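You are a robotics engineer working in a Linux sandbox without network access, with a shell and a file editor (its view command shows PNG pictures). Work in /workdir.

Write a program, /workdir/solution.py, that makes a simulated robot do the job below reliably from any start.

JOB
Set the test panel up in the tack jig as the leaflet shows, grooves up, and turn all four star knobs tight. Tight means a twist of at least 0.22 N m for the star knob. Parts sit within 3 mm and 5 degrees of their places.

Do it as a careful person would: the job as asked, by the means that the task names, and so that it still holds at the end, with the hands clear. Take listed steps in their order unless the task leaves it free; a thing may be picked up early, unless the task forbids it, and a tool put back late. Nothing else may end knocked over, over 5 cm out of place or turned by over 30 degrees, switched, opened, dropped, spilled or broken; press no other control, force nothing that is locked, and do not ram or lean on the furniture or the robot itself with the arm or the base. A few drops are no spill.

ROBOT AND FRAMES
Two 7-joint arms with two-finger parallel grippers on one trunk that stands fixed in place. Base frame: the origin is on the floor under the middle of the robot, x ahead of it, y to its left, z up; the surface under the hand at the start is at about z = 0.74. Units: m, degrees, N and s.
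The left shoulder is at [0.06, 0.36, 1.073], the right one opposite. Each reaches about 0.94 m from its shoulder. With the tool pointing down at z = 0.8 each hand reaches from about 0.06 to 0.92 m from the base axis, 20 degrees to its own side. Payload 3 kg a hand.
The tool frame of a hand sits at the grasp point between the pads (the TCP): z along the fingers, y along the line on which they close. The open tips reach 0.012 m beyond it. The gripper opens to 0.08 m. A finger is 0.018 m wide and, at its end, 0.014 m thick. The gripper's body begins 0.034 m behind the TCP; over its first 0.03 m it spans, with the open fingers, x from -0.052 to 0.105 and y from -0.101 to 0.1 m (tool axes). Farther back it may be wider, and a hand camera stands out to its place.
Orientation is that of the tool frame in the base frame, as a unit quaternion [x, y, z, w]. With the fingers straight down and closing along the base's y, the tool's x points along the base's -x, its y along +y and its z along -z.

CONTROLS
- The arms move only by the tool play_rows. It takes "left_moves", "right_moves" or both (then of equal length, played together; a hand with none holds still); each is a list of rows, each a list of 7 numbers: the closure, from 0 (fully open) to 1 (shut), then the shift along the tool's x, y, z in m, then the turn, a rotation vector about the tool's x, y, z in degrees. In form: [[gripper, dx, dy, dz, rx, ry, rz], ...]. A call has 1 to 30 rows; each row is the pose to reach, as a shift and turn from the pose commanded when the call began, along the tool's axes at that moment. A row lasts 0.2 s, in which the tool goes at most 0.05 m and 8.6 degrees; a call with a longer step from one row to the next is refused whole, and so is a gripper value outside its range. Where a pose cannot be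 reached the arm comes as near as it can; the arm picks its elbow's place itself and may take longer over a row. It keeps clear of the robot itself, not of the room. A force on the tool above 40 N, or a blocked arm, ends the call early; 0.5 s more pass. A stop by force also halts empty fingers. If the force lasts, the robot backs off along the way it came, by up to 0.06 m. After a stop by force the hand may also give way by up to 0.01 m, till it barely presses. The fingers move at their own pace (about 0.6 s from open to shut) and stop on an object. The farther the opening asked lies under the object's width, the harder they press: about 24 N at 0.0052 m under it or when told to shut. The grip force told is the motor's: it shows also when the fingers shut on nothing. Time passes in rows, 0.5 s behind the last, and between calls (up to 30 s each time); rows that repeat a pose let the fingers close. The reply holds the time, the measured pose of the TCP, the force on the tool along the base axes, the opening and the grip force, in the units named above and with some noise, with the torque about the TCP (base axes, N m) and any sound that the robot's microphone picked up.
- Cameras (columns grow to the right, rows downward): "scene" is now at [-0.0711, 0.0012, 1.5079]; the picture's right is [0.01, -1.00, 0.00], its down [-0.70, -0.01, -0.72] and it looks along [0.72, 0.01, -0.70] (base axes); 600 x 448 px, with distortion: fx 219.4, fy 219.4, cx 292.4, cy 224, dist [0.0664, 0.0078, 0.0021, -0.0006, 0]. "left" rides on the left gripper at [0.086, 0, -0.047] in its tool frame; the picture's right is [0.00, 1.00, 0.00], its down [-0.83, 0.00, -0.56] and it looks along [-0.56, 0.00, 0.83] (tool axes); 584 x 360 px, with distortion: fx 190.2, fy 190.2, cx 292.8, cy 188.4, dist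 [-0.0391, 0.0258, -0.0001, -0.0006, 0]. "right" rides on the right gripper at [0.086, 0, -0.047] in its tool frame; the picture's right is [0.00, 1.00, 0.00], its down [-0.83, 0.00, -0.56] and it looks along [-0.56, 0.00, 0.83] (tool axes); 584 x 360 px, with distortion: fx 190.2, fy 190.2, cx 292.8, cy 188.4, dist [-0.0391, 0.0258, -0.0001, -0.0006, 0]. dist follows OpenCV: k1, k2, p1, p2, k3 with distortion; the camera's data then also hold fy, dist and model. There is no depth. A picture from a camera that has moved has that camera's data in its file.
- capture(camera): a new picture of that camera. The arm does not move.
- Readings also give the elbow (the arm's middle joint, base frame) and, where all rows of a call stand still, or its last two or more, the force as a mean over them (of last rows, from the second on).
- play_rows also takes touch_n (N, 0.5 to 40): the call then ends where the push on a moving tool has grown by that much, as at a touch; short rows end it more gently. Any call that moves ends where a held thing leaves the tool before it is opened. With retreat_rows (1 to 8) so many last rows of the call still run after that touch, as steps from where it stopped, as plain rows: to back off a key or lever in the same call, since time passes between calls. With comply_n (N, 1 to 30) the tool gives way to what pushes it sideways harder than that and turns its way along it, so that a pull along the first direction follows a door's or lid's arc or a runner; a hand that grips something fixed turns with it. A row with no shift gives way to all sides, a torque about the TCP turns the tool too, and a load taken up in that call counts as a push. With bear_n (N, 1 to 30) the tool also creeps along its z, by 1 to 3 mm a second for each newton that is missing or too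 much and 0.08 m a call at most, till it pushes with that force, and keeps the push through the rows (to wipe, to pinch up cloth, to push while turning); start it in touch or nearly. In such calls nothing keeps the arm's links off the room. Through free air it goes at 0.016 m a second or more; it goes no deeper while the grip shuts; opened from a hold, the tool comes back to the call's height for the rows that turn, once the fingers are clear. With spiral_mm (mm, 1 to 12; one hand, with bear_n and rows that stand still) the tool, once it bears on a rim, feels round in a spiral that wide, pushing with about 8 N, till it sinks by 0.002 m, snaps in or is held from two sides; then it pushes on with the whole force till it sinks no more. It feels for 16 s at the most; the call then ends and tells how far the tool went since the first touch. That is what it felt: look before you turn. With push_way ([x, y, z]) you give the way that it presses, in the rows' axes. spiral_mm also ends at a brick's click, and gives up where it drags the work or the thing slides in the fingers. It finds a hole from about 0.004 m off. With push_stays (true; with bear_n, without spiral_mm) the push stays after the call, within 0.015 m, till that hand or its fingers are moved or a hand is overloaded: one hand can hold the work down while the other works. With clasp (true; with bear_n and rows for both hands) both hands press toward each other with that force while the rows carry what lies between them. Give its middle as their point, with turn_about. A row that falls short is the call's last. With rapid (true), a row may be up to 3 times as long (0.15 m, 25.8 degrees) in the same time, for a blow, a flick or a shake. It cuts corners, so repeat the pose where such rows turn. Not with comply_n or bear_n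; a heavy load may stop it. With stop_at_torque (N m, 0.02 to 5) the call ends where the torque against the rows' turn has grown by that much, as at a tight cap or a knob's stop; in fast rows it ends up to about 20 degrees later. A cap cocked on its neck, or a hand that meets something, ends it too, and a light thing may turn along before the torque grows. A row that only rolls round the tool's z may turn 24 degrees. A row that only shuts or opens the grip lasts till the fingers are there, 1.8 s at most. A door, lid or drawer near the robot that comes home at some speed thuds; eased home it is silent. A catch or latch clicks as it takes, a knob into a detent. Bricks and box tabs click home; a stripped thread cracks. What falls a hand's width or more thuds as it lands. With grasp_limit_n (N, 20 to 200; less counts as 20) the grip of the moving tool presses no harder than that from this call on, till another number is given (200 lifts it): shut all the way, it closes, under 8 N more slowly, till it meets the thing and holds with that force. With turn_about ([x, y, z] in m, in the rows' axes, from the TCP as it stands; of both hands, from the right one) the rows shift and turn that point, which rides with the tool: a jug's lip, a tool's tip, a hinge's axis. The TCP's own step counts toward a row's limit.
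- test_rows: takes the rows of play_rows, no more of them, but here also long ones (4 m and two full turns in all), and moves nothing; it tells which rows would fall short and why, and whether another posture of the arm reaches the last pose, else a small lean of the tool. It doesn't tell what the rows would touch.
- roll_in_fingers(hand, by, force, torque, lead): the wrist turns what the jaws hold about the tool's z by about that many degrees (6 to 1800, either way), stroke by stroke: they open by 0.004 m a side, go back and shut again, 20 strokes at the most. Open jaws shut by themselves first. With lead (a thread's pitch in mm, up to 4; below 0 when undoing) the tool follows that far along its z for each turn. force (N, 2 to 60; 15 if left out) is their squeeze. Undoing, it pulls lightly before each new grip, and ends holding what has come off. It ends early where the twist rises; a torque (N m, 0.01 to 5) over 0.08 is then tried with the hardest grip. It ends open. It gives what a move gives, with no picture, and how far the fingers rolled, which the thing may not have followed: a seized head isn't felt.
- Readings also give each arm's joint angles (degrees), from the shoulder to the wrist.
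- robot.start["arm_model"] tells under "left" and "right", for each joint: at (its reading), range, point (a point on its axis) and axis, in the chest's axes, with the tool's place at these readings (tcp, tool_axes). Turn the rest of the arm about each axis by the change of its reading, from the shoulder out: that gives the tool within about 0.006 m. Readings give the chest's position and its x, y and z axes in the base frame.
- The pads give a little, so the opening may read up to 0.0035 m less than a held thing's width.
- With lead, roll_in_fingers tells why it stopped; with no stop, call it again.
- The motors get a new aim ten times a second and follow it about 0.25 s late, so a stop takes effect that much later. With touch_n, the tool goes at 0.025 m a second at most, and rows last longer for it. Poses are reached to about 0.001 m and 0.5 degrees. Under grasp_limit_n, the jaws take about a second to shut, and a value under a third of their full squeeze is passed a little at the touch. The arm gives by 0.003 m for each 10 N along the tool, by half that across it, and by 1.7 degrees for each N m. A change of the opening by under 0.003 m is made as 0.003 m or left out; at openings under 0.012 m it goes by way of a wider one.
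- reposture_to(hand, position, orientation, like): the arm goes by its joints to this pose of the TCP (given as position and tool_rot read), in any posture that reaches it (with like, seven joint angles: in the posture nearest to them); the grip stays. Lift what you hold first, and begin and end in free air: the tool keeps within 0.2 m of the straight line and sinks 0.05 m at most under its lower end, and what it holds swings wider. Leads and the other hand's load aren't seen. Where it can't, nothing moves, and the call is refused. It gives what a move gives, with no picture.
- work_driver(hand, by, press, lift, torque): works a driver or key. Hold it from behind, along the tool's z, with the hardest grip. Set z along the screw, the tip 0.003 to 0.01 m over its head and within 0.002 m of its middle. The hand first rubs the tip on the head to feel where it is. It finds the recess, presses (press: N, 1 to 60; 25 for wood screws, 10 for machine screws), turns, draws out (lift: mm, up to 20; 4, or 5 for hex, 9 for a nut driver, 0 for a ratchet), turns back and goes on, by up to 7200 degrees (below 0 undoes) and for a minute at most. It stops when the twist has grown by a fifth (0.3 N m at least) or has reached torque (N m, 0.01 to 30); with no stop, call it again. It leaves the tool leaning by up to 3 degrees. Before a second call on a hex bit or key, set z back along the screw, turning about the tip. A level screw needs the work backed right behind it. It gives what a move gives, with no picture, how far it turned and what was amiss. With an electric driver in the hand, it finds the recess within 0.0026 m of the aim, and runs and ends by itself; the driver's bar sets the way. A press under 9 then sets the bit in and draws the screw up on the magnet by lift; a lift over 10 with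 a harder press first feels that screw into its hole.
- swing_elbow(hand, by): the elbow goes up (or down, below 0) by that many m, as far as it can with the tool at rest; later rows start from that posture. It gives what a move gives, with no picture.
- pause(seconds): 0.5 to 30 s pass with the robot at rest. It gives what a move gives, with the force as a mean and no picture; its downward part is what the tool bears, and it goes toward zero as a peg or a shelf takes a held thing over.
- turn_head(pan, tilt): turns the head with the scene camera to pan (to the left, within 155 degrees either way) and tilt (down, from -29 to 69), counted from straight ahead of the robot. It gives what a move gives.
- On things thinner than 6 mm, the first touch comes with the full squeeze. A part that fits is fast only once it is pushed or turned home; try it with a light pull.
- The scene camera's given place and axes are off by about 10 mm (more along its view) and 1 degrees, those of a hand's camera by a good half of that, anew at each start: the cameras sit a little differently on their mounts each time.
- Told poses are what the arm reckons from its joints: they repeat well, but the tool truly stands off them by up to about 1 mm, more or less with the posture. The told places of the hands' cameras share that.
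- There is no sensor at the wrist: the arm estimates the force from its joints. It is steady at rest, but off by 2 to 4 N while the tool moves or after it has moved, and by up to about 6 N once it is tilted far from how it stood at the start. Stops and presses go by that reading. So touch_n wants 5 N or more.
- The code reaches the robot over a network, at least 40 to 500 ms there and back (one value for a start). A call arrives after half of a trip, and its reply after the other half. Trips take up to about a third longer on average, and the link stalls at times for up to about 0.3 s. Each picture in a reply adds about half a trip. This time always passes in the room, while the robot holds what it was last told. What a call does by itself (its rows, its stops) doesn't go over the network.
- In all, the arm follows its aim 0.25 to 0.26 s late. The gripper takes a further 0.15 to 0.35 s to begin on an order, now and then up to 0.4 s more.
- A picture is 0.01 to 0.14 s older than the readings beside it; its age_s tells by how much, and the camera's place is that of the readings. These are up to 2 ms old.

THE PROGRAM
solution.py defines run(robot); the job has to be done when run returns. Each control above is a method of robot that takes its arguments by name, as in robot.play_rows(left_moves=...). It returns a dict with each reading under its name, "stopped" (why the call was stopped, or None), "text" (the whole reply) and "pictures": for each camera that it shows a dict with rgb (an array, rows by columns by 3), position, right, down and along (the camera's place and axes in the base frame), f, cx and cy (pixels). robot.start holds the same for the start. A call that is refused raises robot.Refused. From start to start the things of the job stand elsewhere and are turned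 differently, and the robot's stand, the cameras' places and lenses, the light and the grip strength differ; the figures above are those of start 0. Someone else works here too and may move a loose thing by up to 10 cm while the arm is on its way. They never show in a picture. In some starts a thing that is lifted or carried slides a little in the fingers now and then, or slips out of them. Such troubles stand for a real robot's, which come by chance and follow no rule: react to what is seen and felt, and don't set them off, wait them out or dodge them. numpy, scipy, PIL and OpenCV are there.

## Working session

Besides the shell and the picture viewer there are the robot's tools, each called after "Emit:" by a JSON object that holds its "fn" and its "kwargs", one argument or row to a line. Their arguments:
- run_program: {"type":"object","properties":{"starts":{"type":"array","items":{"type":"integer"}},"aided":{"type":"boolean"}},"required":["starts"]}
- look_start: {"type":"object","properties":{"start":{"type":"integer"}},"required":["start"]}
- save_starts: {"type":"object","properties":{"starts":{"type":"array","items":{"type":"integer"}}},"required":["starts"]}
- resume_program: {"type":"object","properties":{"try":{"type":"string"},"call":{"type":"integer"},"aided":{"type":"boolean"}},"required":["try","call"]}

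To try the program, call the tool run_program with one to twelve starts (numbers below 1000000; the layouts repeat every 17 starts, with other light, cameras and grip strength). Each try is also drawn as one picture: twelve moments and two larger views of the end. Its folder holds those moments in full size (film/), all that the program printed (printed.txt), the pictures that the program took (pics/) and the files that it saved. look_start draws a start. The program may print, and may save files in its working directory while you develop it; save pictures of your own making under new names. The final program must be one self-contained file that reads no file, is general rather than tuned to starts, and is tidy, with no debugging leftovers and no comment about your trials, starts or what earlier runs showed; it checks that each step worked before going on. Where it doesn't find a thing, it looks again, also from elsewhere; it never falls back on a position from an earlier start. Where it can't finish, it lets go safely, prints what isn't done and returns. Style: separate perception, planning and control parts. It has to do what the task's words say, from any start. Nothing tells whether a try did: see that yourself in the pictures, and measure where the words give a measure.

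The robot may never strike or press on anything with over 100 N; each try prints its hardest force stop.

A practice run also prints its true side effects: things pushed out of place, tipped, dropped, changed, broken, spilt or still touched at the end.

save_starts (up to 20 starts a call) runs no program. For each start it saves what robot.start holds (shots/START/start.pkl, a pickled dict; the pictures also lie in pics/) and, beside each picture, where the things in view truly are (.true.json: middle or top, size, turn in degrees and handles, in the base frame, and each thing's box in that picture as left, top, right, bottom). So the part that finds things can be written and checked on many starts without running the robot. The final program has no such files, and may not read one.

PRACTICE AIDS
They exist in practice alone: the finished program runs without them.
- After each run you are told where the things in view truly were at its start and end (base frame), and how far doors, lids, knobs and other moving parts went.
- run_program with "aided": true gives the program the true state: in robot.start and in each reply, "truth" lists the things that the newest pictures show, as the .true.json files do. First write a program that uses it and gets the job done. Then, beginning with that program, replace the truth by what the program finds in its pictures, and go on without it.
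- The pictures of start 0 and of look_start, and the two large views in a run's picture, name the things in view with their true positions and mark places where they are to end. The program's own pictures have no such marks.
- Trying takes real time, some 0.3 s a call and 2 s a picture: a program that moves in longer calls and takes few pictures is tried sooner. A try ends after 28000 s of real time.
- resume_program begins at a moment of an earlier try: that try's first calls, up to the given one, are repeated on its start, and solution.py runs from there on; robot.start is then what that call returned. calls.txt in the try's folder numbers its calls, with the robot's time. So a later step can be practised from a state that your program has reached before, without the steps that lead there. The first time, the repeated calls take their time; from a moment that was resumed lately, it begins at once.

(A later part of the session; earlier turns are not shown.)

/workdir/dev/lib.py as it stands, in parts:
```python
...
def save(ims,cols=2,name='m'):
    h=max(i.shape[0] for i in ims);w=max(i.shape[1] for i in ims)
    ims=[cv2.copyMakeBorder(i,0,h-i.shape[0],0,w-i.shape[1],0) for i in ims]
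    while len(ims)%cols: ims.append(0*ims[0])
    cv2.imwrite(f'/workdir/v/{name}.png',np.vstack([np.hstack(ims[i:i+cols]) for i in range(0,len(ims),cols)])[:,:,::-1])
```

```bash
cd /workdir; ls -la dev dev/src; wc -l dev/src/*
```

```text
dev:
total 52
drwxr-xr-x 3 agent agent 4096 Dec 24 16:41 .
drwxr-xr-x 8 agent agent 4096 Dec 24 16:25 ..
-rw-r--r-- 1 agent agent 1839 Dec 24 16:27 base.py
-rw-r--r-- 1 agent agent  391 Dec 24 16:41 build.py
-rw-r--r-- 1 agent agent 1305 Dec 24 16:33 cal0.py
-rw-r--r-- 1 agent agent 3221 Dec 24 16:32 fitjig.py
-rw-r--r-- 1 agent agent 2114 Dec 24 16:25 geo.py
-rw-r--r-- 1 agent agent  220 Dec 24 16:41 hdr.py
-rw-r--r-- 1 agent agent 1090 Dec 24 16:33 jig0.pkl
-rw-r--r-- 1 agent agent 1354 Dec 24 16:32 lib.py
-rw-r--r-- 1 agent agent  800 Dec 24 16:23 mont.py
drwxr-xr-x 2 agent agent 4096 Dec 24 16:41 src
-rw-r--r-- 1 agent agent 1199 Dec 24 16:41 x_collect.py

dev/src:
total 44
drwxr-xr-x 2 agent agent 4096 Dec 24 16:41 .
drwxr-xr-x 3 agent agent 4096 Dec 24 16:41 ..
-rw-r--r-- 1 agent agent 9500 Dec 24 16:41 10_geometry.py
-rw-r--r-- 1 agent agent 5069 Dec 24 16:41 20_models.py
-rw-r--r-- 1 agent agent 7540 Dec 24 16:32 30_edges.py
-rw-r--r-- 1 agent agent 3180 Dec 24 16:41 50_reach.py
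-rw-r--r-- 1 agent agent 2593 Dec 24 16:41 60_arm.py
  224 dev/src/10_geometry.py
  125 dev/src/20_models.py
  154 dev/src/30_edges.py
   66 dev/src/50_reach.py
   58 dev/src/60_arm.py
  627 total
```

```bash
cd /workdir/dev; cat hdr.py src/10_geometry.py src/20_models.py
```

```text
import itertools
from dataclasses import dataclass, field
from functools import cached_property, lru_cache

import cv2
import numpy as np
from scipy.spatial import ConvexHull
from scipy.spatial.transform import Rotation
# ======================================================================
# Geometry: poses, cameras and solid models
# ======================================================================

UP = np.array([0.0, 0.0, 1.0])


def unit(v):
    v = np.asarray(v, float)
    return v / np.maximum(np.linalg.norm(v, axis=-1, keepdims=True), 1e-12)


def turn(axis, degrees):
    return Rotation.from_rotvec(unit(axis) * np.radians(degrees)).as_matrix()


def wrap(degrees, period=360.0):
    return (degrees + period / 2) % period - period / 2


class Pose:
    """A rigid placement: rotation matrix R and position p."""

    def __init__(self, p=(0, 0, 0), R=None):
        self.p = np.array(p, float)
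        self.R = np.eye(3) if R is None else np.array(R, float)

    @staticmethod
    def flat(x, y, z, yaw=0.0):
        return Pose((x, y, z), turn(UP, yaw))

    @staticmethod
    def twist(v):
        return Pose(v[:3], Rotation.from_rotvec(v[3:]).as_matrix())

    def __matmul__(self, other):
        return Pose(self.p + self.R @ other.p, self.R @ other.R)

    def __call__(self, points):
        return np.asarray(points, float) @ self.R.T + self.p

    def inv(self):
        return Pose(-self.R.T @ self.p, self.R.T)

    def shifted(self, by):
        return Pose(self.p + by, self.R)

    def raised(self, by):
        return Pose(self.p + UP * by, self.R)

    def turned(self, axis, degrees, about=None):
        about = self.p if about is None else np.asarray(about, float)
        R = turn(axis, degrees)
        return Pose(about + R @ (self.p - about), R @ self.R)

    def angle_to(self, other):
        return float(np.degrees(Rotation.from_matrix(self.R.T @ other.R).magnitude()))

    def toward(self, other, share):
        rotvec = Rotation.from_matrix(self.R.T @ other.R).as_rotvec() * share
        return Pose(self.p + (other.p - self.p) * share, self.R @ Rotation.from_rotvec(rotvec).as_matrix())

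    @property
    def yaw(self):
        return float(np.degrees(np.arctan2(self.R[1, 0] - self.R[0, 1], self.R[0, 0] + self.R[1, 1])))

    @property
    def tilt(self):
        return float(np.degrees(np.arccos(np.clip(self.R[2, 2], -1, 1))))


class Lens:
    """Pinhole projection with OpenCV's distortion, in the camera's own axes."""

    def __init__(self, picture):
        self.f = np.array([picture["f"], picture.get("fy", picture["f"])], float)
        self.c = np.array([picture["cx"], picture["cy"]], float)
        self.dist = np.array(picture.get("dist", np.zeros(5)), float)

    def project(self, q):
        depth = np.maximum(q[..., 2], 1e-3)
        x, y = np.clip(q[..., 0] / depth, -3, 3), np.clip(q[..., 1] / depth, -3, 3)
        k1, k2, p1, p2, k3 = self.dist
        r2 = x * x + y * y
        radial = 1 + r2 * (k1 + r2 * (k2 + r2 * k3))
        u = x * radial + 2 * p1 * x * y + p2 * (r2 + 2 * x * x)
        v = y * radial + p1 * (r2 + 2 * y * y) + 2 * p2 * x * y
        return np.stack([u, v], -1) * self.f + self.c

    def rays(self, pixels):
        K = np.array([[self.f[0], 0, self.c[0]], [0, self.f[1], self.c[1]], [0, 0, 1]])
        stop = (cv2.TERM_CRITERIA_COUNT | cv2.TERM_CRITERIA_EPS, 30, 1e-6)
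        xy = cv2.undistortPointsIter(np.asarray(pixels, float).reshape(-1, 1, 2), K, self.dist, None, None, stop)
        return np.column_stack([xy.reshape(-1, 2), np.ones(len(xy))])


class Convex:
    """A convex solid: its corners, face planes (n.x + d <= 0 inside) and edges."""

    def __init__(self, corners, tag=""):
        self.corners = np.array(corners, float)
        self.tag = tag
        hull = ConvexHull(self.corners)
        planes, face_of = [], []
        for plane in hull.equations:
            same = [i for i, known in enumerate(planes) if known[:3] @ plane[:3] > 1 - 1e-8]
            if not same:
                planes.append(plane)
            face_of.append(same[0] if same else len(planes) - 1)
        self.planes = np.array(planes)
        self.edges = []
        for a, (simplex, neighbours) in enumerate(zip(hull.simplices, hull.neighbors)):
            for k, b in enumerate(neighbours):
                if a < b and face_of[a] != face_of[b]:
                    self.edges.append((*np.delete(simplex, k), face_of[a], face_of[b]))
        self.centre = (self.corners.min(0) + self.corners.max(0)) / 2
        self.radius = np.linalg.norm(self.corners - self.centre, axis=1).max()

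    def distance(self, points):
        """Signed distance to the nearest face plane: below zero inside."""
        return (points @ self.planes[:, :3].T + self.planes[:, 3]).max(-1)

    def entry(self, eye, ways, grow=0.0):
        """Where the rays eye + t * way enter the solid; inf for those that miss it."""
        start = self.planes[:, :3] @ eye + self.planes[:, 3] - grow
        slope = ways @ self.planes[:, :3].T
        slope[np.abs(slope) < 1e-12] = 1e-12
        t = -start / slope
        first = np.where(slope < 0, t, -np.inf).max(1)
        last = np.where(slope > 0, t, np.inf).min(1)
        return np.where((first < last) & (last > 0), first, np.inf)


def box(x, y, z, tag=""):
    return Convex([(a, b, c) for a in x for b in y for c in z], tag)


def extrusion(profile, half_length, tag=""):
    """A convex x-z profile drawn out along y."""
    return Convex([(x, y, z) for x, z in profile for y in (-half_length, half_length)], tag)


def lathe(rings, at=(0, 0), sides=20, tag=""):
    """A convex body of revolution about a vertical axis, from (radius, z) rings."""
    angles = np.arange(sides) * 2 * np.pi / sides
    return Convex([(at[0] + r * np.cos(a), at[1] + r * np.sin(a), z) for r, z in rings for a in angles], tag)


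class Model:
    """A union of convex solids, with points sampled on the edges that a camera can see."""

    def __init__(self, solids, holes=(), spacing=0.003):
        self.solids = solids
        self.corners = np.vstack([s.corners for s in solids])
        rows = []
        for index, solid in enumerate(solids):
            for i, j, fa, fb in solid.edges:
                a, b = solid.corners[i], solid.corners[j]
                na, nb = solid.planes[fa, :3], solid.planes[fb, :3]
                if na[2] < nb[2]:
                    na, nb = nb, na
                count = max(1, int(np.linalg.norm(b - a) / spacing))
                for t in (np.arange(count) + 0.5) / count:
                    rows.append((*(a + (b - a) * t), *unit(b - a), *na, *nb, index))
        rows = np.array(rows)
        rows = rows[~self._at_joint(rows)]
        for x, y, z, radius, facing in holes:
            for a in np.arange(16) * np.pi / 8:
                out = np.array([np.cos(a), np.sin(a), 0])
                rows = np.vstack([rows, (*((x, y, z) + radius * out), *np.cross(UP, out), *(UP * facing), *-out, -1)])
        self.points, self.tangents = rows[:, 0:3], rows[:, 3:6]
        self.upper, self.lower = rows[:, 6:9], rows[:, 9:12]
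        self.tags = np.array([solids[int(i)].tag if i >= 0 else "hole" for i in rows[:, 12]])
        self.sharp = (self.upper * self.lower).sum(1) < np.cos(np.radians(32))

    def _at_joint(self, rows):
        """Edge points where one solid merely meets another."""
        points, na, nb = rows[:, 0:3], rows[:, 6:9], rows[:, 9:12]
        joint = np.zeros(len(rows), bool)
        for index, solid in enumerate(self.solids):
            for out, along in ((na, nb), (nb, na)):
                inward = unit(along - out * (along * out).sum(1, keepdims=True))
                joint |= (solid.distance(points + 1e-4 * (out - inward)) < 0) & (rows[:, 12] != index)
        return joint

    @cached_property
    def skin(self):
        """Points and outward normals spread over the outer faces."""
        rows = []
        for solid in self.solids:
            for plane in solid.planes:
                normal = plane[:3]
                a = unit(np.cross(normal, UP if abs(normal[2]) < 0.9 else (0, 1, 0)))
                axes = np.array([a, np.cross(normal, a)])
                flat = solid.corners[np.abs(solid.corners @ normal + plane[3]) < 1e-7] @ axes.T
                low, size = flat.min(0), np.ptp(flat, axis=0)
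                steps = [low[k] + size[k] * (np.arange(n) + 0.5) / n for k, n in enumerate(np.ceil(size / 0.004))]
                points = np.stack(np.meshgrid(*steps), -1).reshape(-1, 2) @ axes - normal * plane[3]
                points = points[(solid.distance(points) < 1e-7) & (self.distance(points + 1e-4 * normal) > 0)]
                rows.append(np.hstack([points, np.tile(normal, (len(points), 1))]))
        rows = np.vstack(rows)
        return rows[:, :3], rows[:, 3:]

    @cached_property
    def cloud(self):
        return np.vstack([self.skin[0], self.corners, self.points[self.sharp]])

    def distance(self, points):
        return np.min([s.distance(points) for s in self.solids], axis=0)

    def hides(self, pose, eye, points, grow=0.0, slack=0.0006):
        """Which of the points lie behind this model, seen from the eye."""
        back = pose.inv()
        eye = back(eye)
        ways = back(points) - eye
        lengths = np.linalg.norm(ways, axis=1)
        ways = ways / lengths[:, None]
        hidden = np.zeros(len(points), bool)
        for solid in self.solids:
            offset = solid.centre - eye
            near = np.flatnonzero(offset @ offset - (ways @ offset) ** 2 < (solid.radius + 2 * abs(grow)) ** 2)
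            if len(near):
                hidden[near] |= solid.entry(eye, ways[near], grow) < lengths[near] - slack
        return hidden
# ======================================================================
# What the things are like
# ======================================================================
# The jig's frame lies in the middle of the plate's top, x across the planks and y along them.
# A part's frame lies in the middle of its foot, with the axes it has in the jig.

MM = 0.001
SIGNS = (-1, 1)
PLATE_THICKNESS = 0.020
STUD_X, STUD_Y, STUD_TOP = 0.0615, 0.100, 0.075
HOLE_X, HOLE_Y = 0.0845, 0.050


def mm(*values):
    return np.array(values, float) * MM


def jig_model():
    solids = [box(mm(-110, 110), mm(-140, 140), (-PLATE_THICKNESS, 0), "plate")]
    holes = []
    for a in SIGNS:
        solids.append(box(a * mm(58, 70), mm(-75, 75), mm(0, 15), "rail"))
        solids.append(box(mm(-40.5, 40.5), a * mm(111.5, 116.5), mm(0, 5), "frame"))
        solids.append(box(mm(-40.5, 40.5), a * mm(75.5, 80.5), mm(0, 5), "frame"))
        solids.append(box(mm(-8.5, 8.5), a * mm(80.5, 111.5), mm(0, 5), "frame"))
        for b in SIGNS:
            solids.append(box(b * mm(35.5, 40.5), a * mm(80.5, 111.5), mm(0, 5), "frame"))
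            solids.append(box(b * mm(36.5, 40.5), a * mm(50, 75.5), mm(0, 5), "frame"))
            solids.append(box(b * mm(13.5, 17.5), a * mm(50, 75.5), mm(0, 5), "frame"))
            stud = [(0.004, 0), (0.004, STUD_TOP - MM), (0.003, STUD_TOP)]
            solids.append(lathe(stud, (b * STUD_X, a * STUD_Y), 12, "stud"))
            holes.append((b * HOLE_X, a * HOLE_Y, 0, 0.008, 1))
    return Model(solids, holes)


def backing_model():
    shoulders = [extrusion(mm((s * 9, 13), (s * 9, 15), (s * 3, 15), (s * 2, 13)), 0.075) for s in SIGNS]
    return Model([box(mm(-9, 9), mm(-75, 75), mm(0, 13))] + shoulders)


def tab_model():
    halves = [extrusion(mm((0, 0), (s * 13, 0), (s * 13, 37), (s * 2.5, 37), (0, 34.5)), 0.015) for s in SIGNS]
    return Model(halves, spacing=0.002)


def middle_model():
    deck = mm((-22, 11), (22, 11), (22, 20), (20, 22), (-20, 22), (-22, 20))
    return Model([box(mm(-27, 27), mm(-80, 80), mm(0, 11)), extrusion(deck, 0.080)])


def sill_model():
    deck = mm((-25, 11), (25, 11), (25, 22), (-23, 22), (-25, 20))
    return Model([box(mm(-20, 25), mm(-80, 80), mm(0, 11)), extrusion(deck, 0.080),
                  box(mm(3, 25), mm(-80, 80), mm(22, 38))])


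def pin_model():
    return Model([lathe(mm((6.5, 0), (7.5, 1), (7.5, 16))), lathe(mm((11, 16), (11, 48.8), (8.8, 51)))], spacing=0.002)


def clamp_model():
    holes = [(0, s * STUD_Y, z, 0.0047, facing) for s in SIGNS for z, facing in ((0.012, 1), (0, -1))]
    return Model([box(mm(-11, 11), mm(-115, 115), mm(0, 12))], holes)


def knob_model():
    lobe = mm((0, 0), (12.6, -7.25), (18.6, -3.0), (20, -1.2), (20, 1.2), (18.6, 3.0), (12.6, 7.25))
    corners = np.array([(x * k, y * k, z) for x, y in lobe for k, z in ((1, 0.012), (1, 0.0248), (0.94, 0.026))])
    lobes = [Convex(corners @ turn(UP, angle).T) for angle in range(0, 360, 60)]
    return Model(lobes + [lathe(mm((9, 0), (9, 12)), tag="hub")], spacing=0.002)


def rack_model():
    return Model([box(mm(-20, 20), mm(-100, 100), mm(0, 20))])


@lru_cache(maxsize=None)
def gripper_model(opening):
    """The hand in its tool frame, at this opening."""
    half = opening / 2
    solids = [Convex([mm(s * x, t * 103, z) for s in SIGNS for t in SIGNS for x, z in ((20, -34), (30, -100))], "body"),
              box(mm(-53, -28), mm(-16, 16), mm(-80, -44), "body"),
              Convex([mm(x, t * 15, z) for t in SIGNS for x, z in ((74, -57), (94, -46), (108, -66), (88, -80))], "camera")]
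    for s in SIGNS:
        solids.append(box(mm(-9, 9), (s * half, s * (half + 0.0145)), mm(-7, 12), "finger"))
        shank = ((5, -5), (14.5, -5), (27, -22), (27, -34), (8, -34))
        solids.append(Convex([(x, s * (half + y * MM), z * MM) for x in mm(-10.5, 10.5) for y, z in shank], "finger"))
    return Model(solids, spacing=0.004)


@dataclass(eq=False)
class Kind:
    """A sort of part: its shape and colour, and the turn about its z that leaves it looking the same."""
    name: str
    model: Model
    colour: str
    period: float

    @cached_property
    def height(self):
        return self.model.corners[:, 2].max()

    @cached_property
    def middle(self):
        return np.array([0, 0, self.height / 2])

    @cached_property
    def is_long(self):
        return self.model.corners[:, 1].max() > 0.05

    @cached_property
    def symmetries(self):
        return [Pose.flat(0, 0, 0, angle) for angle in np.arange(0, 360, self.period)]


JIG = jig_model()
BACKING = Kind("backing bar", backing_model(), "copper", 180)
TAB = Kind("run-off tab", tab_model(), "metal", 180)
MIDDLE = Kind("middle plank", middle_model(), "metal", 180)
SILL = Kind("sill plank", sill_model(), "metal", 360)
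PIN = Kind("stop pin", pin_model(), "metal", 18)
CLAMP = Kind("clamp bar", clamp_model(), "blue", 180)
KNOB = Kind("star knob", knob_model(), "black", 60)
RACK = Kind("pin rack", rack_model(), "yellow", 180)
PINS_IN_RACK = [Pose(mm(0, y, 4)) for y in (-78, -26, 26, 78)]
```

```bash
cd /workdir/dev; cat src/30_edges.py src/50_reach.py src/60_arm.py; cat build.py lib.py
```

```text
# ======================================================================
# Perception: pictures and edge fitting
# ======================================================================

class HandCamera:
    """A hand's camera: where it is said to sit on the tool, and where it is found to sit."""

    def __init__(self, told):
        self.told = told
        self.error = np.zeros(6)

    @property
    def mount(self):
        return self.told @ Pose.twist(self.error)


def camera_pose(picture):
    u, _, vt = np.linalg.svd(np.array([picture["right"], picture["down"], picture["along"]], float).T)
    return Pose(picture["position"], u @ vt)


class View:
    """One picture with its camera; hand pictures also know the tool's pose and opening."""

    def __init__(self, picture, camera=None, opening=0.08):
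        self.lens = Lens(picture)
        self.told = camera_pose(picture)
        self.camera = camera
        self.opening = opening
        self.rgb = np.asarray(picture["rgb"])[..., :3]
        self.smooth = cv2.GaussianBlur(self.rgb.astype(np.float32), (0, 0), 0.6)
        self.tool = self.told @ camera.told.inv() if camera else None
        self.blockers = [(gripper_model(round(opening, 3)), self.tool)] if camera else []

    @property
    def pose(self):
        return self.told @ Pose.twist(self.camera.error) if self.camera else self.told

    def project(self, points, pose=None):
        pose = pose or self.pose
        return self.lens.project((points - pose.p) @ pose.R)

    def ground(self, pixels, z):
        """The points at height z that these pixels show."""
        pose = self.pose
        ways = self.lens.rays(pixels) @ pose.R.T
        return pose.p + ways * ((z - pose.p[2]) / np.minimum(ways[:, 2:], -1e-3))

    def frames(self, points, margin=3):
        """Which points fall inside the picture."""
        pose = self.pose
        q = (points - pose.p) @ pose.R
        uv = self.lens.project(q)
        h, w = self.rgb.shape[:2]
        return ((q[..., 2] > 0.02) & (uv[..., 0] > margin) & (uv[..., 0] < w - 1 - margin)
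                & (uv[..., 1] > margin) & (uv[..., 1] < h - 1 - margin))

    def shows(self, points, others=(), grow=0.002):
        """Which points are in the picture and behind neither the gripper nor the other (model, pose) pairs."""
        seen = self.frames(points)
        eye = self.pose.p
        for (model, pose), margin in [(b, grow) for b in self.blockers] + [(o, 0.0) for o in others]:
            index = np.flatnonzero(seen)
            seen[index[model.hides(pose, eye, points[index], margin)]] = False
        return seen

    def sample(self, pixels, image=None):
        image = self.smooth if image is None else image
        shape = pixels.shape[:-1]
        flat = pixels.reshape(-1, 2).astype(np.float32)
        padded = np.zeros((-(-len(flat) // 256) * 256 + 256, 2), np.float32)
        padded[:len(flat)] = flat
        values = cv2.remap(image, padded.reshape(-1, 256, 2), None, cv2.INTER_LINEAR, borderMode=cv2.BORDER_REPLICATE)
        return values.reshape(-1, *image.shape[2:])[:len(flat)].reshape(*shape, *image.shape[2:])


class EdgeSet:
    """The visible edge points of a posed model in one view, and the picture edges found next to them."""

    STEP = 0.5

    def __init__(self, view, model, pose, others=(), choose=None, grow=0.002):
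        self.view, self.model = view, model
        points = pose(model.points)
        to_eye = unit(view.pose.p - points)
        facing_upper = ((model.upper @ pose.R.T) * to_eye).sum(1)
        facing_lower = ((model.lower @ pose.R.T) * to_eye).sum(1)
        outline = facing_upper * facing_lower < 0
        usable = outline | (model.sharp & (np.maximum(facing_upper, facing_lower) > 0))
        if choose is not None:
            usable &= choose(model, facing_upper, facing_lower)
        index = np.flatnonzero(usable)
        index = index[view.shows(points[index], [(model, pose), *others], grow)]
        pixels = view.project(points[index])
        along = view.project(points[index] + 0.001 * model.tangents[index] @ pose.R.T) - pixels
        long_enough = np.linalg.norm(along, axis=1) > 0.15
        self.index, self.pixels, self.along = index[long_enough], pixels[long_enough], unit(along[long_enough])
        self.outline = outline[self.index]
        self.local = model.points[self.index]
        self.normal = self.along[:, ::-1] * (1, -1)
        front = np.where((facing_upper > 0)[:, None], model.upper, model.lower)[self.index]
        back = np.where((facing_upper > 0)[:, None], model.lower, model.upper)[self.index]
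        outward = unit(back - front * (back * front).sum(1, keepdims=True)) @ pose.R.T
        away = view.project(points[self.index] + 0.001 * outward) - self.pixels
        self.normal *= np.where((away * self.normal).sum(1) < 0, -1, 1)[:, None]

    def profiles(self, reach, image=None):
        """Picture values across each edge point, from inside the face outward."""
        offsets = np.arange(-reach - 1, reach + 1.01, self.STEP)
        spots = (self.pixels[:, None, None] + offsets[None, :, None, None] * self.normal[:, None, None]
                 + np.array([-1.0, 0.0, 1.0])[None, None, :, None] * self.along[:, None, None])
        return offsets, self.view.sample(spots, image).mean(2)

    def search(self, reach, polarity=None, floor=3.0):
        """Find the edge near each point. Polarity is +1 for a face brighter than its outside, -1 for darker."""
        offsets, values = self.profiles(reach)
        change = values[:, 2:] - values[:, :-2]
        offsets = offsets[1:-1]
        grey = change.mean(2)
        strength = np.sqrt(grey ** 2 + 4 * ((change - grey[..., None]) ** 2).mean(2))
        if polarity is not None:
            sign = polarity[self.index][:, None]
            strength = np.where(sign == 0, strength, np.maximum(-sign * grey, 0))
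        inner = strength[:, 1:-1]
        peak = (inner >= strength[:, :-2]) & (inner > strength[:, 2:])
        merit = np.where(peak, np.sqrt(inner), 0) * np.exp(-0.5 * (offsets[1:-1] / (0.7 * reach)) ** 2)
        best = merit.argmax(1) + 1
        rows = np.arange(len(best))
        a, b, c = strength[rows, best - 1], strength[rows, best], strength[rows, best + 1]
        fraction = np.clip(0.5 * (a - c) / np.minimum(a - 2 * b + c, -1e-6), -0.5, 0.5)
        self.offset = offsets[best] + fraction * self.STEP
        self.found = self.pixels + self.offset[:, None] * self.normal
        self.weight = np.where(merit.max(1, initial=0) > 0, np.clip((b - floor) / (3 * floor), 0, 1), 0)
        return self

    def misfit(self, pose, camera=None):
        """Pixels from the model's edges at this pose to the edges that were found."""
        return ((self.view.project(pose(self.local), camera) - self.found) * self.normal).sum(1)

    def matched(self, within=1.0):
        return (np.abs(self.offset) < within) & (self.weight > 0.1)


def robust_fit(misfit, weight, start, spread, scale, rounds=3):
    """Gauss-Newton with Cauchy weights; the parameters are drawn toward zero with the given spreads."""
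    x = np.array(start, float)
    for _ in range(rounds):
        r = misfit(x)
        J = np.column_stack([(misfit(x + step) - r) / 1e-5 for step in np.eye(len(x)) * 1e-5])
        w = weight / (1 + (r / scale) ** 2) / max(scale, 1.0) ** 2
        prior = 1 / np.asarray(spread, float) ** 2
        information = J.T @ (J * w[:, None]) + np.diag(prior)
        x -= np.linalg.solve(information, J.T @ (w * r) + prior * x)
    return x, information
# ======================================================================
# Planning: what an arm can reach
# ======================================================================

MAX_OPENING = 0.08
POINTING_DOWN = np.diag([-1.0, 1.0, -1.0])


def reading_pose(reply, side):
    return Pose(reply[side + "_position"], Rotation.from_quat(reply[side + "_tool_rot"]).as_matrix())


def hand_pose(position, yaw=0.0, lean=0.0):
    """The tool pointing down, turned about the vertical, then leant about its closing line toward its camera."""
    return Pose(position, turn(UP, yaw) @ turn((0, 1, 0), -lean) @ POINTING_DOWN)


class Reach:
    """The limits of one arm: how far its wrist gets from its shoulder, and how far its hand turns."""

    ARM_LENGTH = 0.7194
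    WRIST_BEHIND_TOOL, WRIST_OFF_AXIS = 0.207, 0.088
    ROLL_RANGE = (-200.0, 116.0)

    def __init__(self, start, side):
        self.shoulder = np.array(start["chest position"]) + start["arm_model"][side]["point"][0]
        self.sign = 1 if side == "left" else -1

    def spare(self, pose):
        """Metres by which the arm is short of its full stretch."""
        axis = pose.R[:, 2]
        offset = pose.p - self.WRIST_BEHIND_TOOL * axis - self.shoulder
        along = offset @ axis
        across = np.sqrt(max(offset @ offset - along ** 2, 0)) - self.WRIST_OFF_AXIS
        return self.ARM_LENGTH - float(np.hypot(along, across))

    def split(self, pose):
        """The tool's orientation as a swing away from straight down and a yaw within the wrist's range."""
        axis = np.cross(-UP, pose.R[:, 2])
        swing = unit(axis) * np.arctan2(np.linalg.norm(axis), -pose.R[2, 2])
        yaw = Pose(R=Rotation.from_rotvec(-swing).as_matrix() @ pose.R @ POINTING_DOWN).yaw
        centre = self.sign * np.mean(self.ROLL_RANGE) + self.bearing(pose)
        return swing, centre + wrap(yaw - centre)

    def bearing(self, pose):
        offset = pose.p - self.shoulder
        return float(np.degrees(np.arctan2(offset[1], offset[0])))

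    def roll(self, pose):
        """About what the last joint reads at this pose."""
        return self.sign * (self.split(pose)[1] - self.bearing(pose))

    def allows(self, pose, spare=0.006):
        return self.spare(pose) > spare and self.ROLL_RANGE[0] < self.roll(pose) < self.ROLL_RANGE[1]

    def between(self, start, goal, step=0.04):
        """Poses along the straight line, easing in and out, with the hand turning the way its wrist allows."""
        (swing_a, yaw_a), (swing_b, yaw_b) = self.split(start), self.split(goal)
        angle = abs(yaw_b - yaw_a) + np.degrees(np.linalg.norm(swing_b - swing_a))
        length = max(np.linalg.norm(goal.p - start.p) / step, angle / 7.5)
        count = int(np.ceil(length)) + 2 if length > 1 else 1
        pace = np.minimum(np.minimum(np.arange(1, count + 1), np.arange(count, 0, -1)) / 3, 1) if count > 1 else np.ones(1)
        return [Pose(start.p + (goal.p - start.p) * t,
                     Rotation.from_rotvec(swing_a + (swing_b - swing_a) * t).as_matrix()
                     @ turn(UP, yaw_a + (yaw_b - yaw_a) * t) @ POINTING_DOWN)
                for t in np.cumsum(pace) / pace.sum()]
# ======================================================================
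# Control: one arm
# ======================================================================

class Arm:
    """Plays tool paths, given as poses in the base frame, and keeps the latest readings."""

    def __init__(self, robot, side, reach):
        self.robot, self.side, self.reach = robot, side, reach
        self.read(robot.start)
        self.aim = self.pose
        self.closure = 1 - min(self.opening / MAX_OPENING, 1.0)
        self.camera = None

    def read(self, reply):
        self.reply = reply
        self.pose = reading_pose(reply, self.side)
        self.force = np.array(reply[self.side + "_force"], float)
        self.torque = np.array(reply[self.side + "_torque"], float)
        self.opening = float(reply[self.side + "_opening"])
        self.stopped = reply.get("stopped")

    def look(self):
        picture = self.robot.capture(camera=self.side)["pictures"][self.side]
        return View(picture, self.camera, self.opening)

    def play(self, poses, free=True, **options):
        """Go through the poses, one to a row; tells whether all rows ran."""
        poses = list(poses)
        while poses:
            count = 1
            while count < min(len(poses), 30) and self.aim.angle_to(poses[count]) < 150:
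                count += 1
            back = self.aim.inv()
            steps = [back @ pose for pose in poses[:count]]
            rows = [[self.closure, *step.p.tolist(), *Rotation.from_matrix(step.R).as_rotvec(degrees=True).tolist()]
                    for step in steps]
            self.read(self.robot.play_rows(**{self.side + "_moves": rows}, **options))
            self.aim, poses = poses[count - 1], poses[count:]
            astray = np.linalg.norm(self.aim.p - self.pose.p) > (0.003 if free else 0.012)
            if self.stopped or astray or self.aim.angle_to(self.pose) > 4:
                self.aim = self.pose
                return False
            if free:
                self.aim = self.aim.toward(self.pose, 0.3)
        return True

    def move(self, *goals, step=0.04, rest=1, **options):
        """Go to each goal in turn along straight lines, and rest at the last."""
        poses, start = [], self.aim
        for goal in goals:
            poses += self.reach.between(start, goal, step)
            start = goal
        return self.play(poses + [start] * rest, **options)

    def set_opening(self, opening, **options):
        self.closure = float(np.clip(1 - opening / MAX_OPENING, 0, 1))
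        return self.play([self.aim] * 2, **options)
import sys,glob,os
here=os.path.dirname(os.path.abspath(__file__))
parts=[open(here+'/doc.py').read().rstrip()+'\n\n' if os.path.exists(here+'/doc.py') else '',open(here+'/hdr.py').read().rstrip()]
s=parts[0]+parts[1]
for f in sorted(glob.glob(here+'/src/*.py'))+sys.argv[1:]: s+='\n\n\n'+open(f).read().strip()
open('/workdir/solution.py','w').write(s+'\n')
compile(s,'solution.py','exec')
import glob,pickle,json,os
_here=os.path.dirname(os.path.abspath(__file__))
exec(open(_here+'/hdr.py').read())
for _f in sorted(glob.glob(_here+'/src/*.py')): exec(compile(open(_f).read(),_f,'exec'))
TOLD=Pose((0.0857,0,-0.0471),np.array([[0,-0.8264,-0.5631],[1,0,0],[0,-0.5631,0.8264]]))
_u,_s,_v=np.linalg.svd(TOLD.R);TOLD.R=_u@_v
def draw(view,sets=(),scale=3,crop=None,gain=1.3,flip=True,pts=()):
    im=cv2.resize(np.clip(view.rgb*gain,0,255).astype(np.uint8),None,fx=scale,fy=scale,interpolation=cv2.INTER_CUBIC)
    f=lambda p:tuple(np.round((p+0.5)*scale-0.5).astype(int))
    for e in sets:
        for k,p in enumerate(e.pixels):
            ok=hasattr(e,'offset') and e.weight[k]>0.1 and abs(e.offset[k])<1
            cv2.circle(im,f(p),1,(0,255,0) if ok else (255,0,0),-1)
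    for p in pts: cv2.circle(im,f(p),1,(0,255,255),-1)
    if crop is not None:
        x0,y0,x1,y1=[int(c*scale) for c in crop]; im=im[max(y0,0):y1,max(x0,0):x1]
    return np.ascontiguousarray(im[::-1,::-1] if flip else im)
def save(ims,cols=2,name='m'):
    h=max(i.shape[0] for i in ims);w=max(i.shape[1] for i in ims)
    ims=[cv2.copyMakeBorder(i,0,h-i.shape[0],0,w-i.shape[1],0) for i in ims]
    while len(ims)%cols: ims.append(0*ims[0])
    cv2.imwrite(f'/workdir/v/{name}.png',np.vstack([np.hstack(ims[i:i+cols]) for i in range(0,len(ims),cols)])[:,:,::-1])
```

```bash
cd /workdir/dev; cat fitjig.py x_collect.py mont.py
```

```text
from lib import *
log=pickle.load(open('../runs/004_start0/log.pkl','rb'))
cams={s:HandCamera(TOLD) for s in('left','right')}
views=[View(c['pictures'][s],cams[s]) for s,r,c in log if s in cams]
jv=views[:15]+views[23:32]
D=dict(hx=.107,hy=.135,rx0=.055,rx1=.068,ry=.07,rh=.015,lh=.004,e0=.110,e1=.115,i0=.076,i1=.081,ox0=.0355,ox1=.040,gx0=.0365,gx1=.040,ix0=.0135,ix1=.017,gy=.05,cx=.008,px=.083,py=.048,pr=.008,sx=.061,sy=.099,sr=.004,sh=.075)
def jig(D,sp=0.003):
    g=type('o',(),D); S=[box((-g.hx,g.hx),(-g.hy,g.hy),(-.018,0),'plate')]; H=[]
    for a in(-1,1):
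        S.append(box((a*g.rx0,a*g.rx1),(-g.ry,g.ry),(0,g.rh),'rail'))
        S.append(box((-g.ox1,g.ox1),(a*g.e0,a*g.e1),(0,g.lh),'frame'))
        S.append(box((-g.ox1,g.ox1),(a*g.i0,a*g.i1),(0,g.lh),'frame'))
        S.append(box((-g.cx,g.cx),(a*g.i1,a*g.e0),(0,g.lh),'frame'))
        for b in(-1,1):
            S.append(box((b*g.ox0,b*g.ox1),(a*g.i1,a*g.e0),(0,g.lh),'frame'))
            S.append(box((b*g.gx0,b*g.gx1),(a*g.gy,a*g.i0),(0,g.lh),'frame'))
            S.append(box((b*g.ix0,b*g.ix1),(a*g.gy,a*g.i0),(0,g.lh),'frame'))
            S.append(lathe([(g.sr,0),(g.sr,g.sh)],(b*g.sx,a*g.sy),12,'stud'))
            H.append((b*g.px,a*g.py,0,g.pr,1))
    return Model(S,H,sp)
def choose(m,fu,fl):
    top=m.upper[:,2]>0.99
    return top&((m.tags=='frame')|(m.tags=='rail')|(m.tags=='hole')|((m.tags=='plate')&(fl<0)))
def pol(m): return np.where(m.tags=='plate',0,1)
if __name__=='__main__':
  M=jig(D); J0=Pose.flat(0.755,0.05,0.755,0); x=np.zeros(18)
  keys=[k for k in D if k[0]!='s']
  for it,reach in enumerate([9,9,7,5,4,3,3,2.5,2.5,2,2,2]):
    Jp=J0@Pose.twist(x[:6])
    sets=[EdgeSet(v,M,Jp,choose=choose).search(reach,pol(M)) for v in jv]
    free=it>=4
    # dependence of samples on dims
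    dP=[]
    if free:
        from scipy.spatial import cKDTree
        for k in keys:
            D2=dict(D);D2[k]+=2e-5; M2=jig(D2); d,i=cKDTree(np.c_[M2.points,M2.upper*1e-3]).query(np.c_[M.points,M.upper*1e-3]); dp=(M2.points[i]-M.points)/2e-5; dp[d>1e-4]=0; dP.append(dp)
        dP=np.array(dP)
    def mis(z):
        P=J0@Pose.twist(z[:6]); out=[]
        dp=np.tensordot(z[18:],dP,1) if free else 0*M.points
        for e in sets:
            err=z[6:12] if e.view.camera is cams['left'] else z[12:18]
            out.append(((e.view.project(P(e.local+dp[e.index]),e.view.told@Pose.twist(err))-e.found)*e.normal).sum(1))
        return np.concatenate(out)
    w=np.concatenate([e.weight for e in sets])
    z0=np.r_[x,np.zeros(len(keys))] if free else x
    z,inf=robust_fit(mis,w,z0,np.r_[[.05]*3,1e-5,1e-5,.1,([.01]*3+[.02]*3)*2,[.01]*(len(z0)-18)],max(reach/4,.5))
    x=z[:18];cams['left'].error=x[6:12];cams['right'].error=x[12:18]
    r=mis(z); print(it,len(r),np.median(abs(r[w>.1])).round(3),(J0@Pose.twist(x[:6])).p.round(4))
    if free:
        for k,d in zip(keys,z[18:]): D[k]+=d
        M=jig(D)
  print({k:round(v*1000,2) for k,v in D.items()}); print(x[6:12].round(4),x[12:].round(4),Jp.yaw)
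  print([float(np.median(abs(e.offset[e.weight>.1])).round(2)) for e in sets])
  pickle.dump((D,x,J0@Pose.twist(x[:6])),open('jig0.pkl','wb'))
  save([draw(e.view,[e],1.7) for e in [sets[1],sets[6],sets[16],sets[19]]])
def run(robot):
    import pickle
    arms={s:Arm(robot,s,Reach(robot.start,s)) for s in('left','right')}
    log=[]
    def shot(A,pose,tag):
        ok=A.move(pose,rest=2)
        c=robot.capture(camera=A.side)
        if not ok: print('short',tag,A.side,A.pose.p,A.reply[A.side+'_joint angles'])
        log.append((tag,A.side,A.opening,c['pictures'][A.side],c.get('truth')))
    for s,A in arms.items():
        g=A.reach.sign
        shot(A,hand_pose((0.62,g*0.27,1.02),0,-15),'survey')
    c=robot.capture(camera='scene'); log.append(('scene','scene',0,c['pictures']['scene'],c.get('truth')))
    J=np.array([0.755,0.05,0.76])
    for s,A in arms.items():
        g=A.reach.sign
        for d,yaw,lean in [((-0.03,0,0.13),0,0),((-0.07,0,0.125),0,20),((-0.02,0.03,0.135),-90,0),((-0.04,0.05,0.14),-180,0)]:
            shot(A,hand_pose(J+np.array(d)*(1,g,1),g*yaw,lean),'jig')
        shot(A,hand_pose((0.78,g*0.36,0.93),-g*90,-5),'parts')
        shot(A,hand_pose((0.80,g*0.30,0.93),0,0),'parts')
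        shot(A,hand_pose((0.64,g*0.30,0.93),0,-15),'parts')
        A.move(hand_pose((0.45,g*0.40,1.0)))
    st={k:v for k,v in robot.start.items()}
    pickle.dump((st,log),open('log.pkl','wb'))
import sys,cv2,numpy as np,glob
d=sys.argv[1]; cols=int(sys.argv[2]); sc=float(sys.argv[3]); idx=sys.argv[4:]
fs=[f for f in sorted(glob.glob(d+'/pics/*.png')) if not f.split('/')[-1].startswith('000')]
sel=[]
for i in idx:
    if ':' in i: a,b=i.split(':'); sel+=fs[int(a):int(b) if b else None]
    elif '_' in i: sel.append(d+'/pics/'+i+'.png')
    else: sel.append(fs[int(i)])
ims=[]
for f in sel:
    im=cv2.imread(f)
    if 'scene' in f: im=cv2.resize(im,(584,360))
    else: im=im[::-1,::-1]
    im=cv2.resize(im,None,fx=sc,fy=sc,interpolation=cv2.INTER_CUBIC)
    cv2.putText(im,f.split('/')[-1][:-4],(5,18),0,0.6,(0,255,255),1)
    ims.append(im)
while len(ims)%cols: ims.append(0*ims[0])
cv2.imwrite('/workdir/v/m.png',np.vstack([np.hstack(ims[i:i+cols]) for i in range(0,len(ims),cols)]))
```

```bash
cd /workdir/dev; cat > ld.py <<'EOF'
from lib import *
def load(k):
    st,log=pickle.load(open(f'../runs/006_start{k}/log.pkl','rb'))
    return st,log
STARTS=[1,2,6,7,9,13]
EOF
python -c "
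from ld import *
st,log=load(1)
print(st.keys())
for t,s,o,p,tr in log: print(t,s,o,p['rgb'].shape,len(tr) if tr else None)
print([k for k in log[0][3]])
for x in log[2][4]: print(x)
ims=[]
for t,s,o,p,tr in log[:10]:
    im=p['rgb'] if s=='scene' else p['rgb'][::-1,::-1]
    ims.append(cv2.resize(im,(584,360)))
save(ims[:9],3)
"
```

```text
dict_keys(['stopped', 'text', 'time_s', 'left_position', 'left_tool_rot', 'left_force', 'left_torque', 'left_opening', 'left_grip_force', 'left_joint angles', 'left_elbow', 'right_position', 'right_tool_rot', 'right_force', 'right_torque', 'right_opening', 'right_grip_force', 'right_joint angles', 'right_elbow', 'chest position', 'chest axes', 'head pan, tilt', 'truth', 'pictures', 'arm_model'])
survey left 0.0799 (360, 584, 3) 16
survey right 0.0799 (360, 584, 3) 16
scene scene 0 (448, 600, 3) 16
jig left 0.0799 (360, 584, 3) 16
jig left 0.0799 (360, 584, 3) 16
jig left 0.0799 (360, 584, 3) 16
jig left 0.0799 (360, 584, 3) 16
parts left 0.0799 (360, 584, 3) 16
parts left 0.0799 (360, 584, 3) 16
parts left 0.0799 (360, 584, 3) 16
jig right 0.0799 (360, 584, 3) 16
jig right 0.0799 (360, 584, 3) 16
jig right 0.0799 (360, 584, 3) 16
jig right 0.0799 (360, 584, 3) 16
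parts right 0.0799 (360, 584, 3) 16
parts right 0.0799 (360, 584, 3) 16
parts right 0.0799 (360, 584, 3) 16
['position', 'right', 'down', 'along', 'f', 'cx', 'cy', 'fy', 'dist', 'model', 'age_s', 'rgb']
{'name': 'stop pin', 'centre': [0.735, -0.222, 0.77], 'size': [0.022, 0.022, 0.051], 'yaw': -81.0, 'tilt': 0, 'foot_top_z': [0.744, 0.795]}
{'name': 'stop pin', 'centre': [0.744, -0.273, 0.77], 'size': [0.022, 0.022, 0.051], 'yaw': -81.0, 'tilt': 0, 'foot_top_z': [0.744, 0.795]}
{'name': 'stop pin', 'centre': [0.752, -0.324, 0.77], 'size': [0.022, 0.022, 0.051], 'yaw': -81.0, 'tilt': 0, 'foot_top_z': [0.744, 0.795]}
{'name': 'stop pin', 'centre': [0.76, -0.376, 0.77], 'size': [0.022, 0.022, 0.051], 'yaw': -81.0, 'tilt': 0, 'foot_top_z': [0.744, 0.795]}
{'name': 'backing bar', 'centre': [0.585, 0.33, 0.747], 'size': [0.15, 0.018, 0.015], 'yaw': -96.0, 'tilt': 0, 'foot_top_z': [0.74, 0.755]}
{'name': 'sill plank', 'centre': [0.907, 0.375, 0.759], 'size': [0.16, 0.05, 0.038], 'yaw': -103.0, 'tilt': 0, 'foot_top_z': [0.74, 0.778]}
{'name': 'clamp bar', 'centre': [0.832, -0.289, 0.746], 'size': [0.23, 0.022, 0.012], 'yaw': -92.0, 'tilt': 0, 'foot_top_z': [0.74, 0.752]}
{'name': 'backing bar', 'centre': [0.633, 0.34, 0.747], 'size': [0.15, 0.018, 0.015], 'yaw': -90.0, 'tilt': 0, 'foot_top_z': [0.74, 0.755]}
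{'name': 'sill plank', 'centre': [0.691, 0.313, 0.759], 'size': [0.16, 0.05, 0.038], 'yaw': 95.0, 'tilt': 0, 'foot_top_z': [0.74, 0.778]}
{'name': 'clamp bar', 'centre': [0.901, -0.299, 0.746], 'size': [0.23, 0.022, 0.012], 'yaw': -80.0, 'tilt': 0, 'foot_top_z': [0.74, 0.752]}
{'name': 'middle plank', 'centre': [0.768, 0.3, 0.751], 'size': [0.16, 0.054, 0.022], 'yaw': -88.0, 'tilt': 0, 'foot_top_z': [0.74, 0.762]}
{'name': 'run-off tab', 'centre': [0.605, -0.125, 0.758], 'size': [0.03, 0.026, 0.037], 'yaw': -100.0, 'tilt': 0, 'foot_top_z': [0.74, 0.777]}
{'name': 'run-off tab', 'centre': [0.573, -0.201, 0.758], 'size': [0.03, 0.026, 0.037], 'yaw': -106.0, 'tilt': 0, 'foot_top_z': [0.74, 0.777]}
{'name': 'run-off tab', 'centre': [0.623, -0.238, 0.758], 'size': [0.03, 0.026, 0.037], 'yaw': -77.0, 'tilt': 0, 'foot_top_z': [0.74, 0.777]}
{'name': 'run-off tab', 'centre': [0.595, -0.362, 0.758], 'size': [0.03, 0.026, 0.037], 'yaw': -97.0, 'tilt': 0, 'foot_top_z': [0.74, 0.777]}
{'name': 'star knob', 'centre': [0.572, -0.071, 0.753], 'size': [0.04, 0.035, 0.026], 'yaw': 9.0, 'tilt': 0, 'foot_top_z': [0.74, 0.766]}
```

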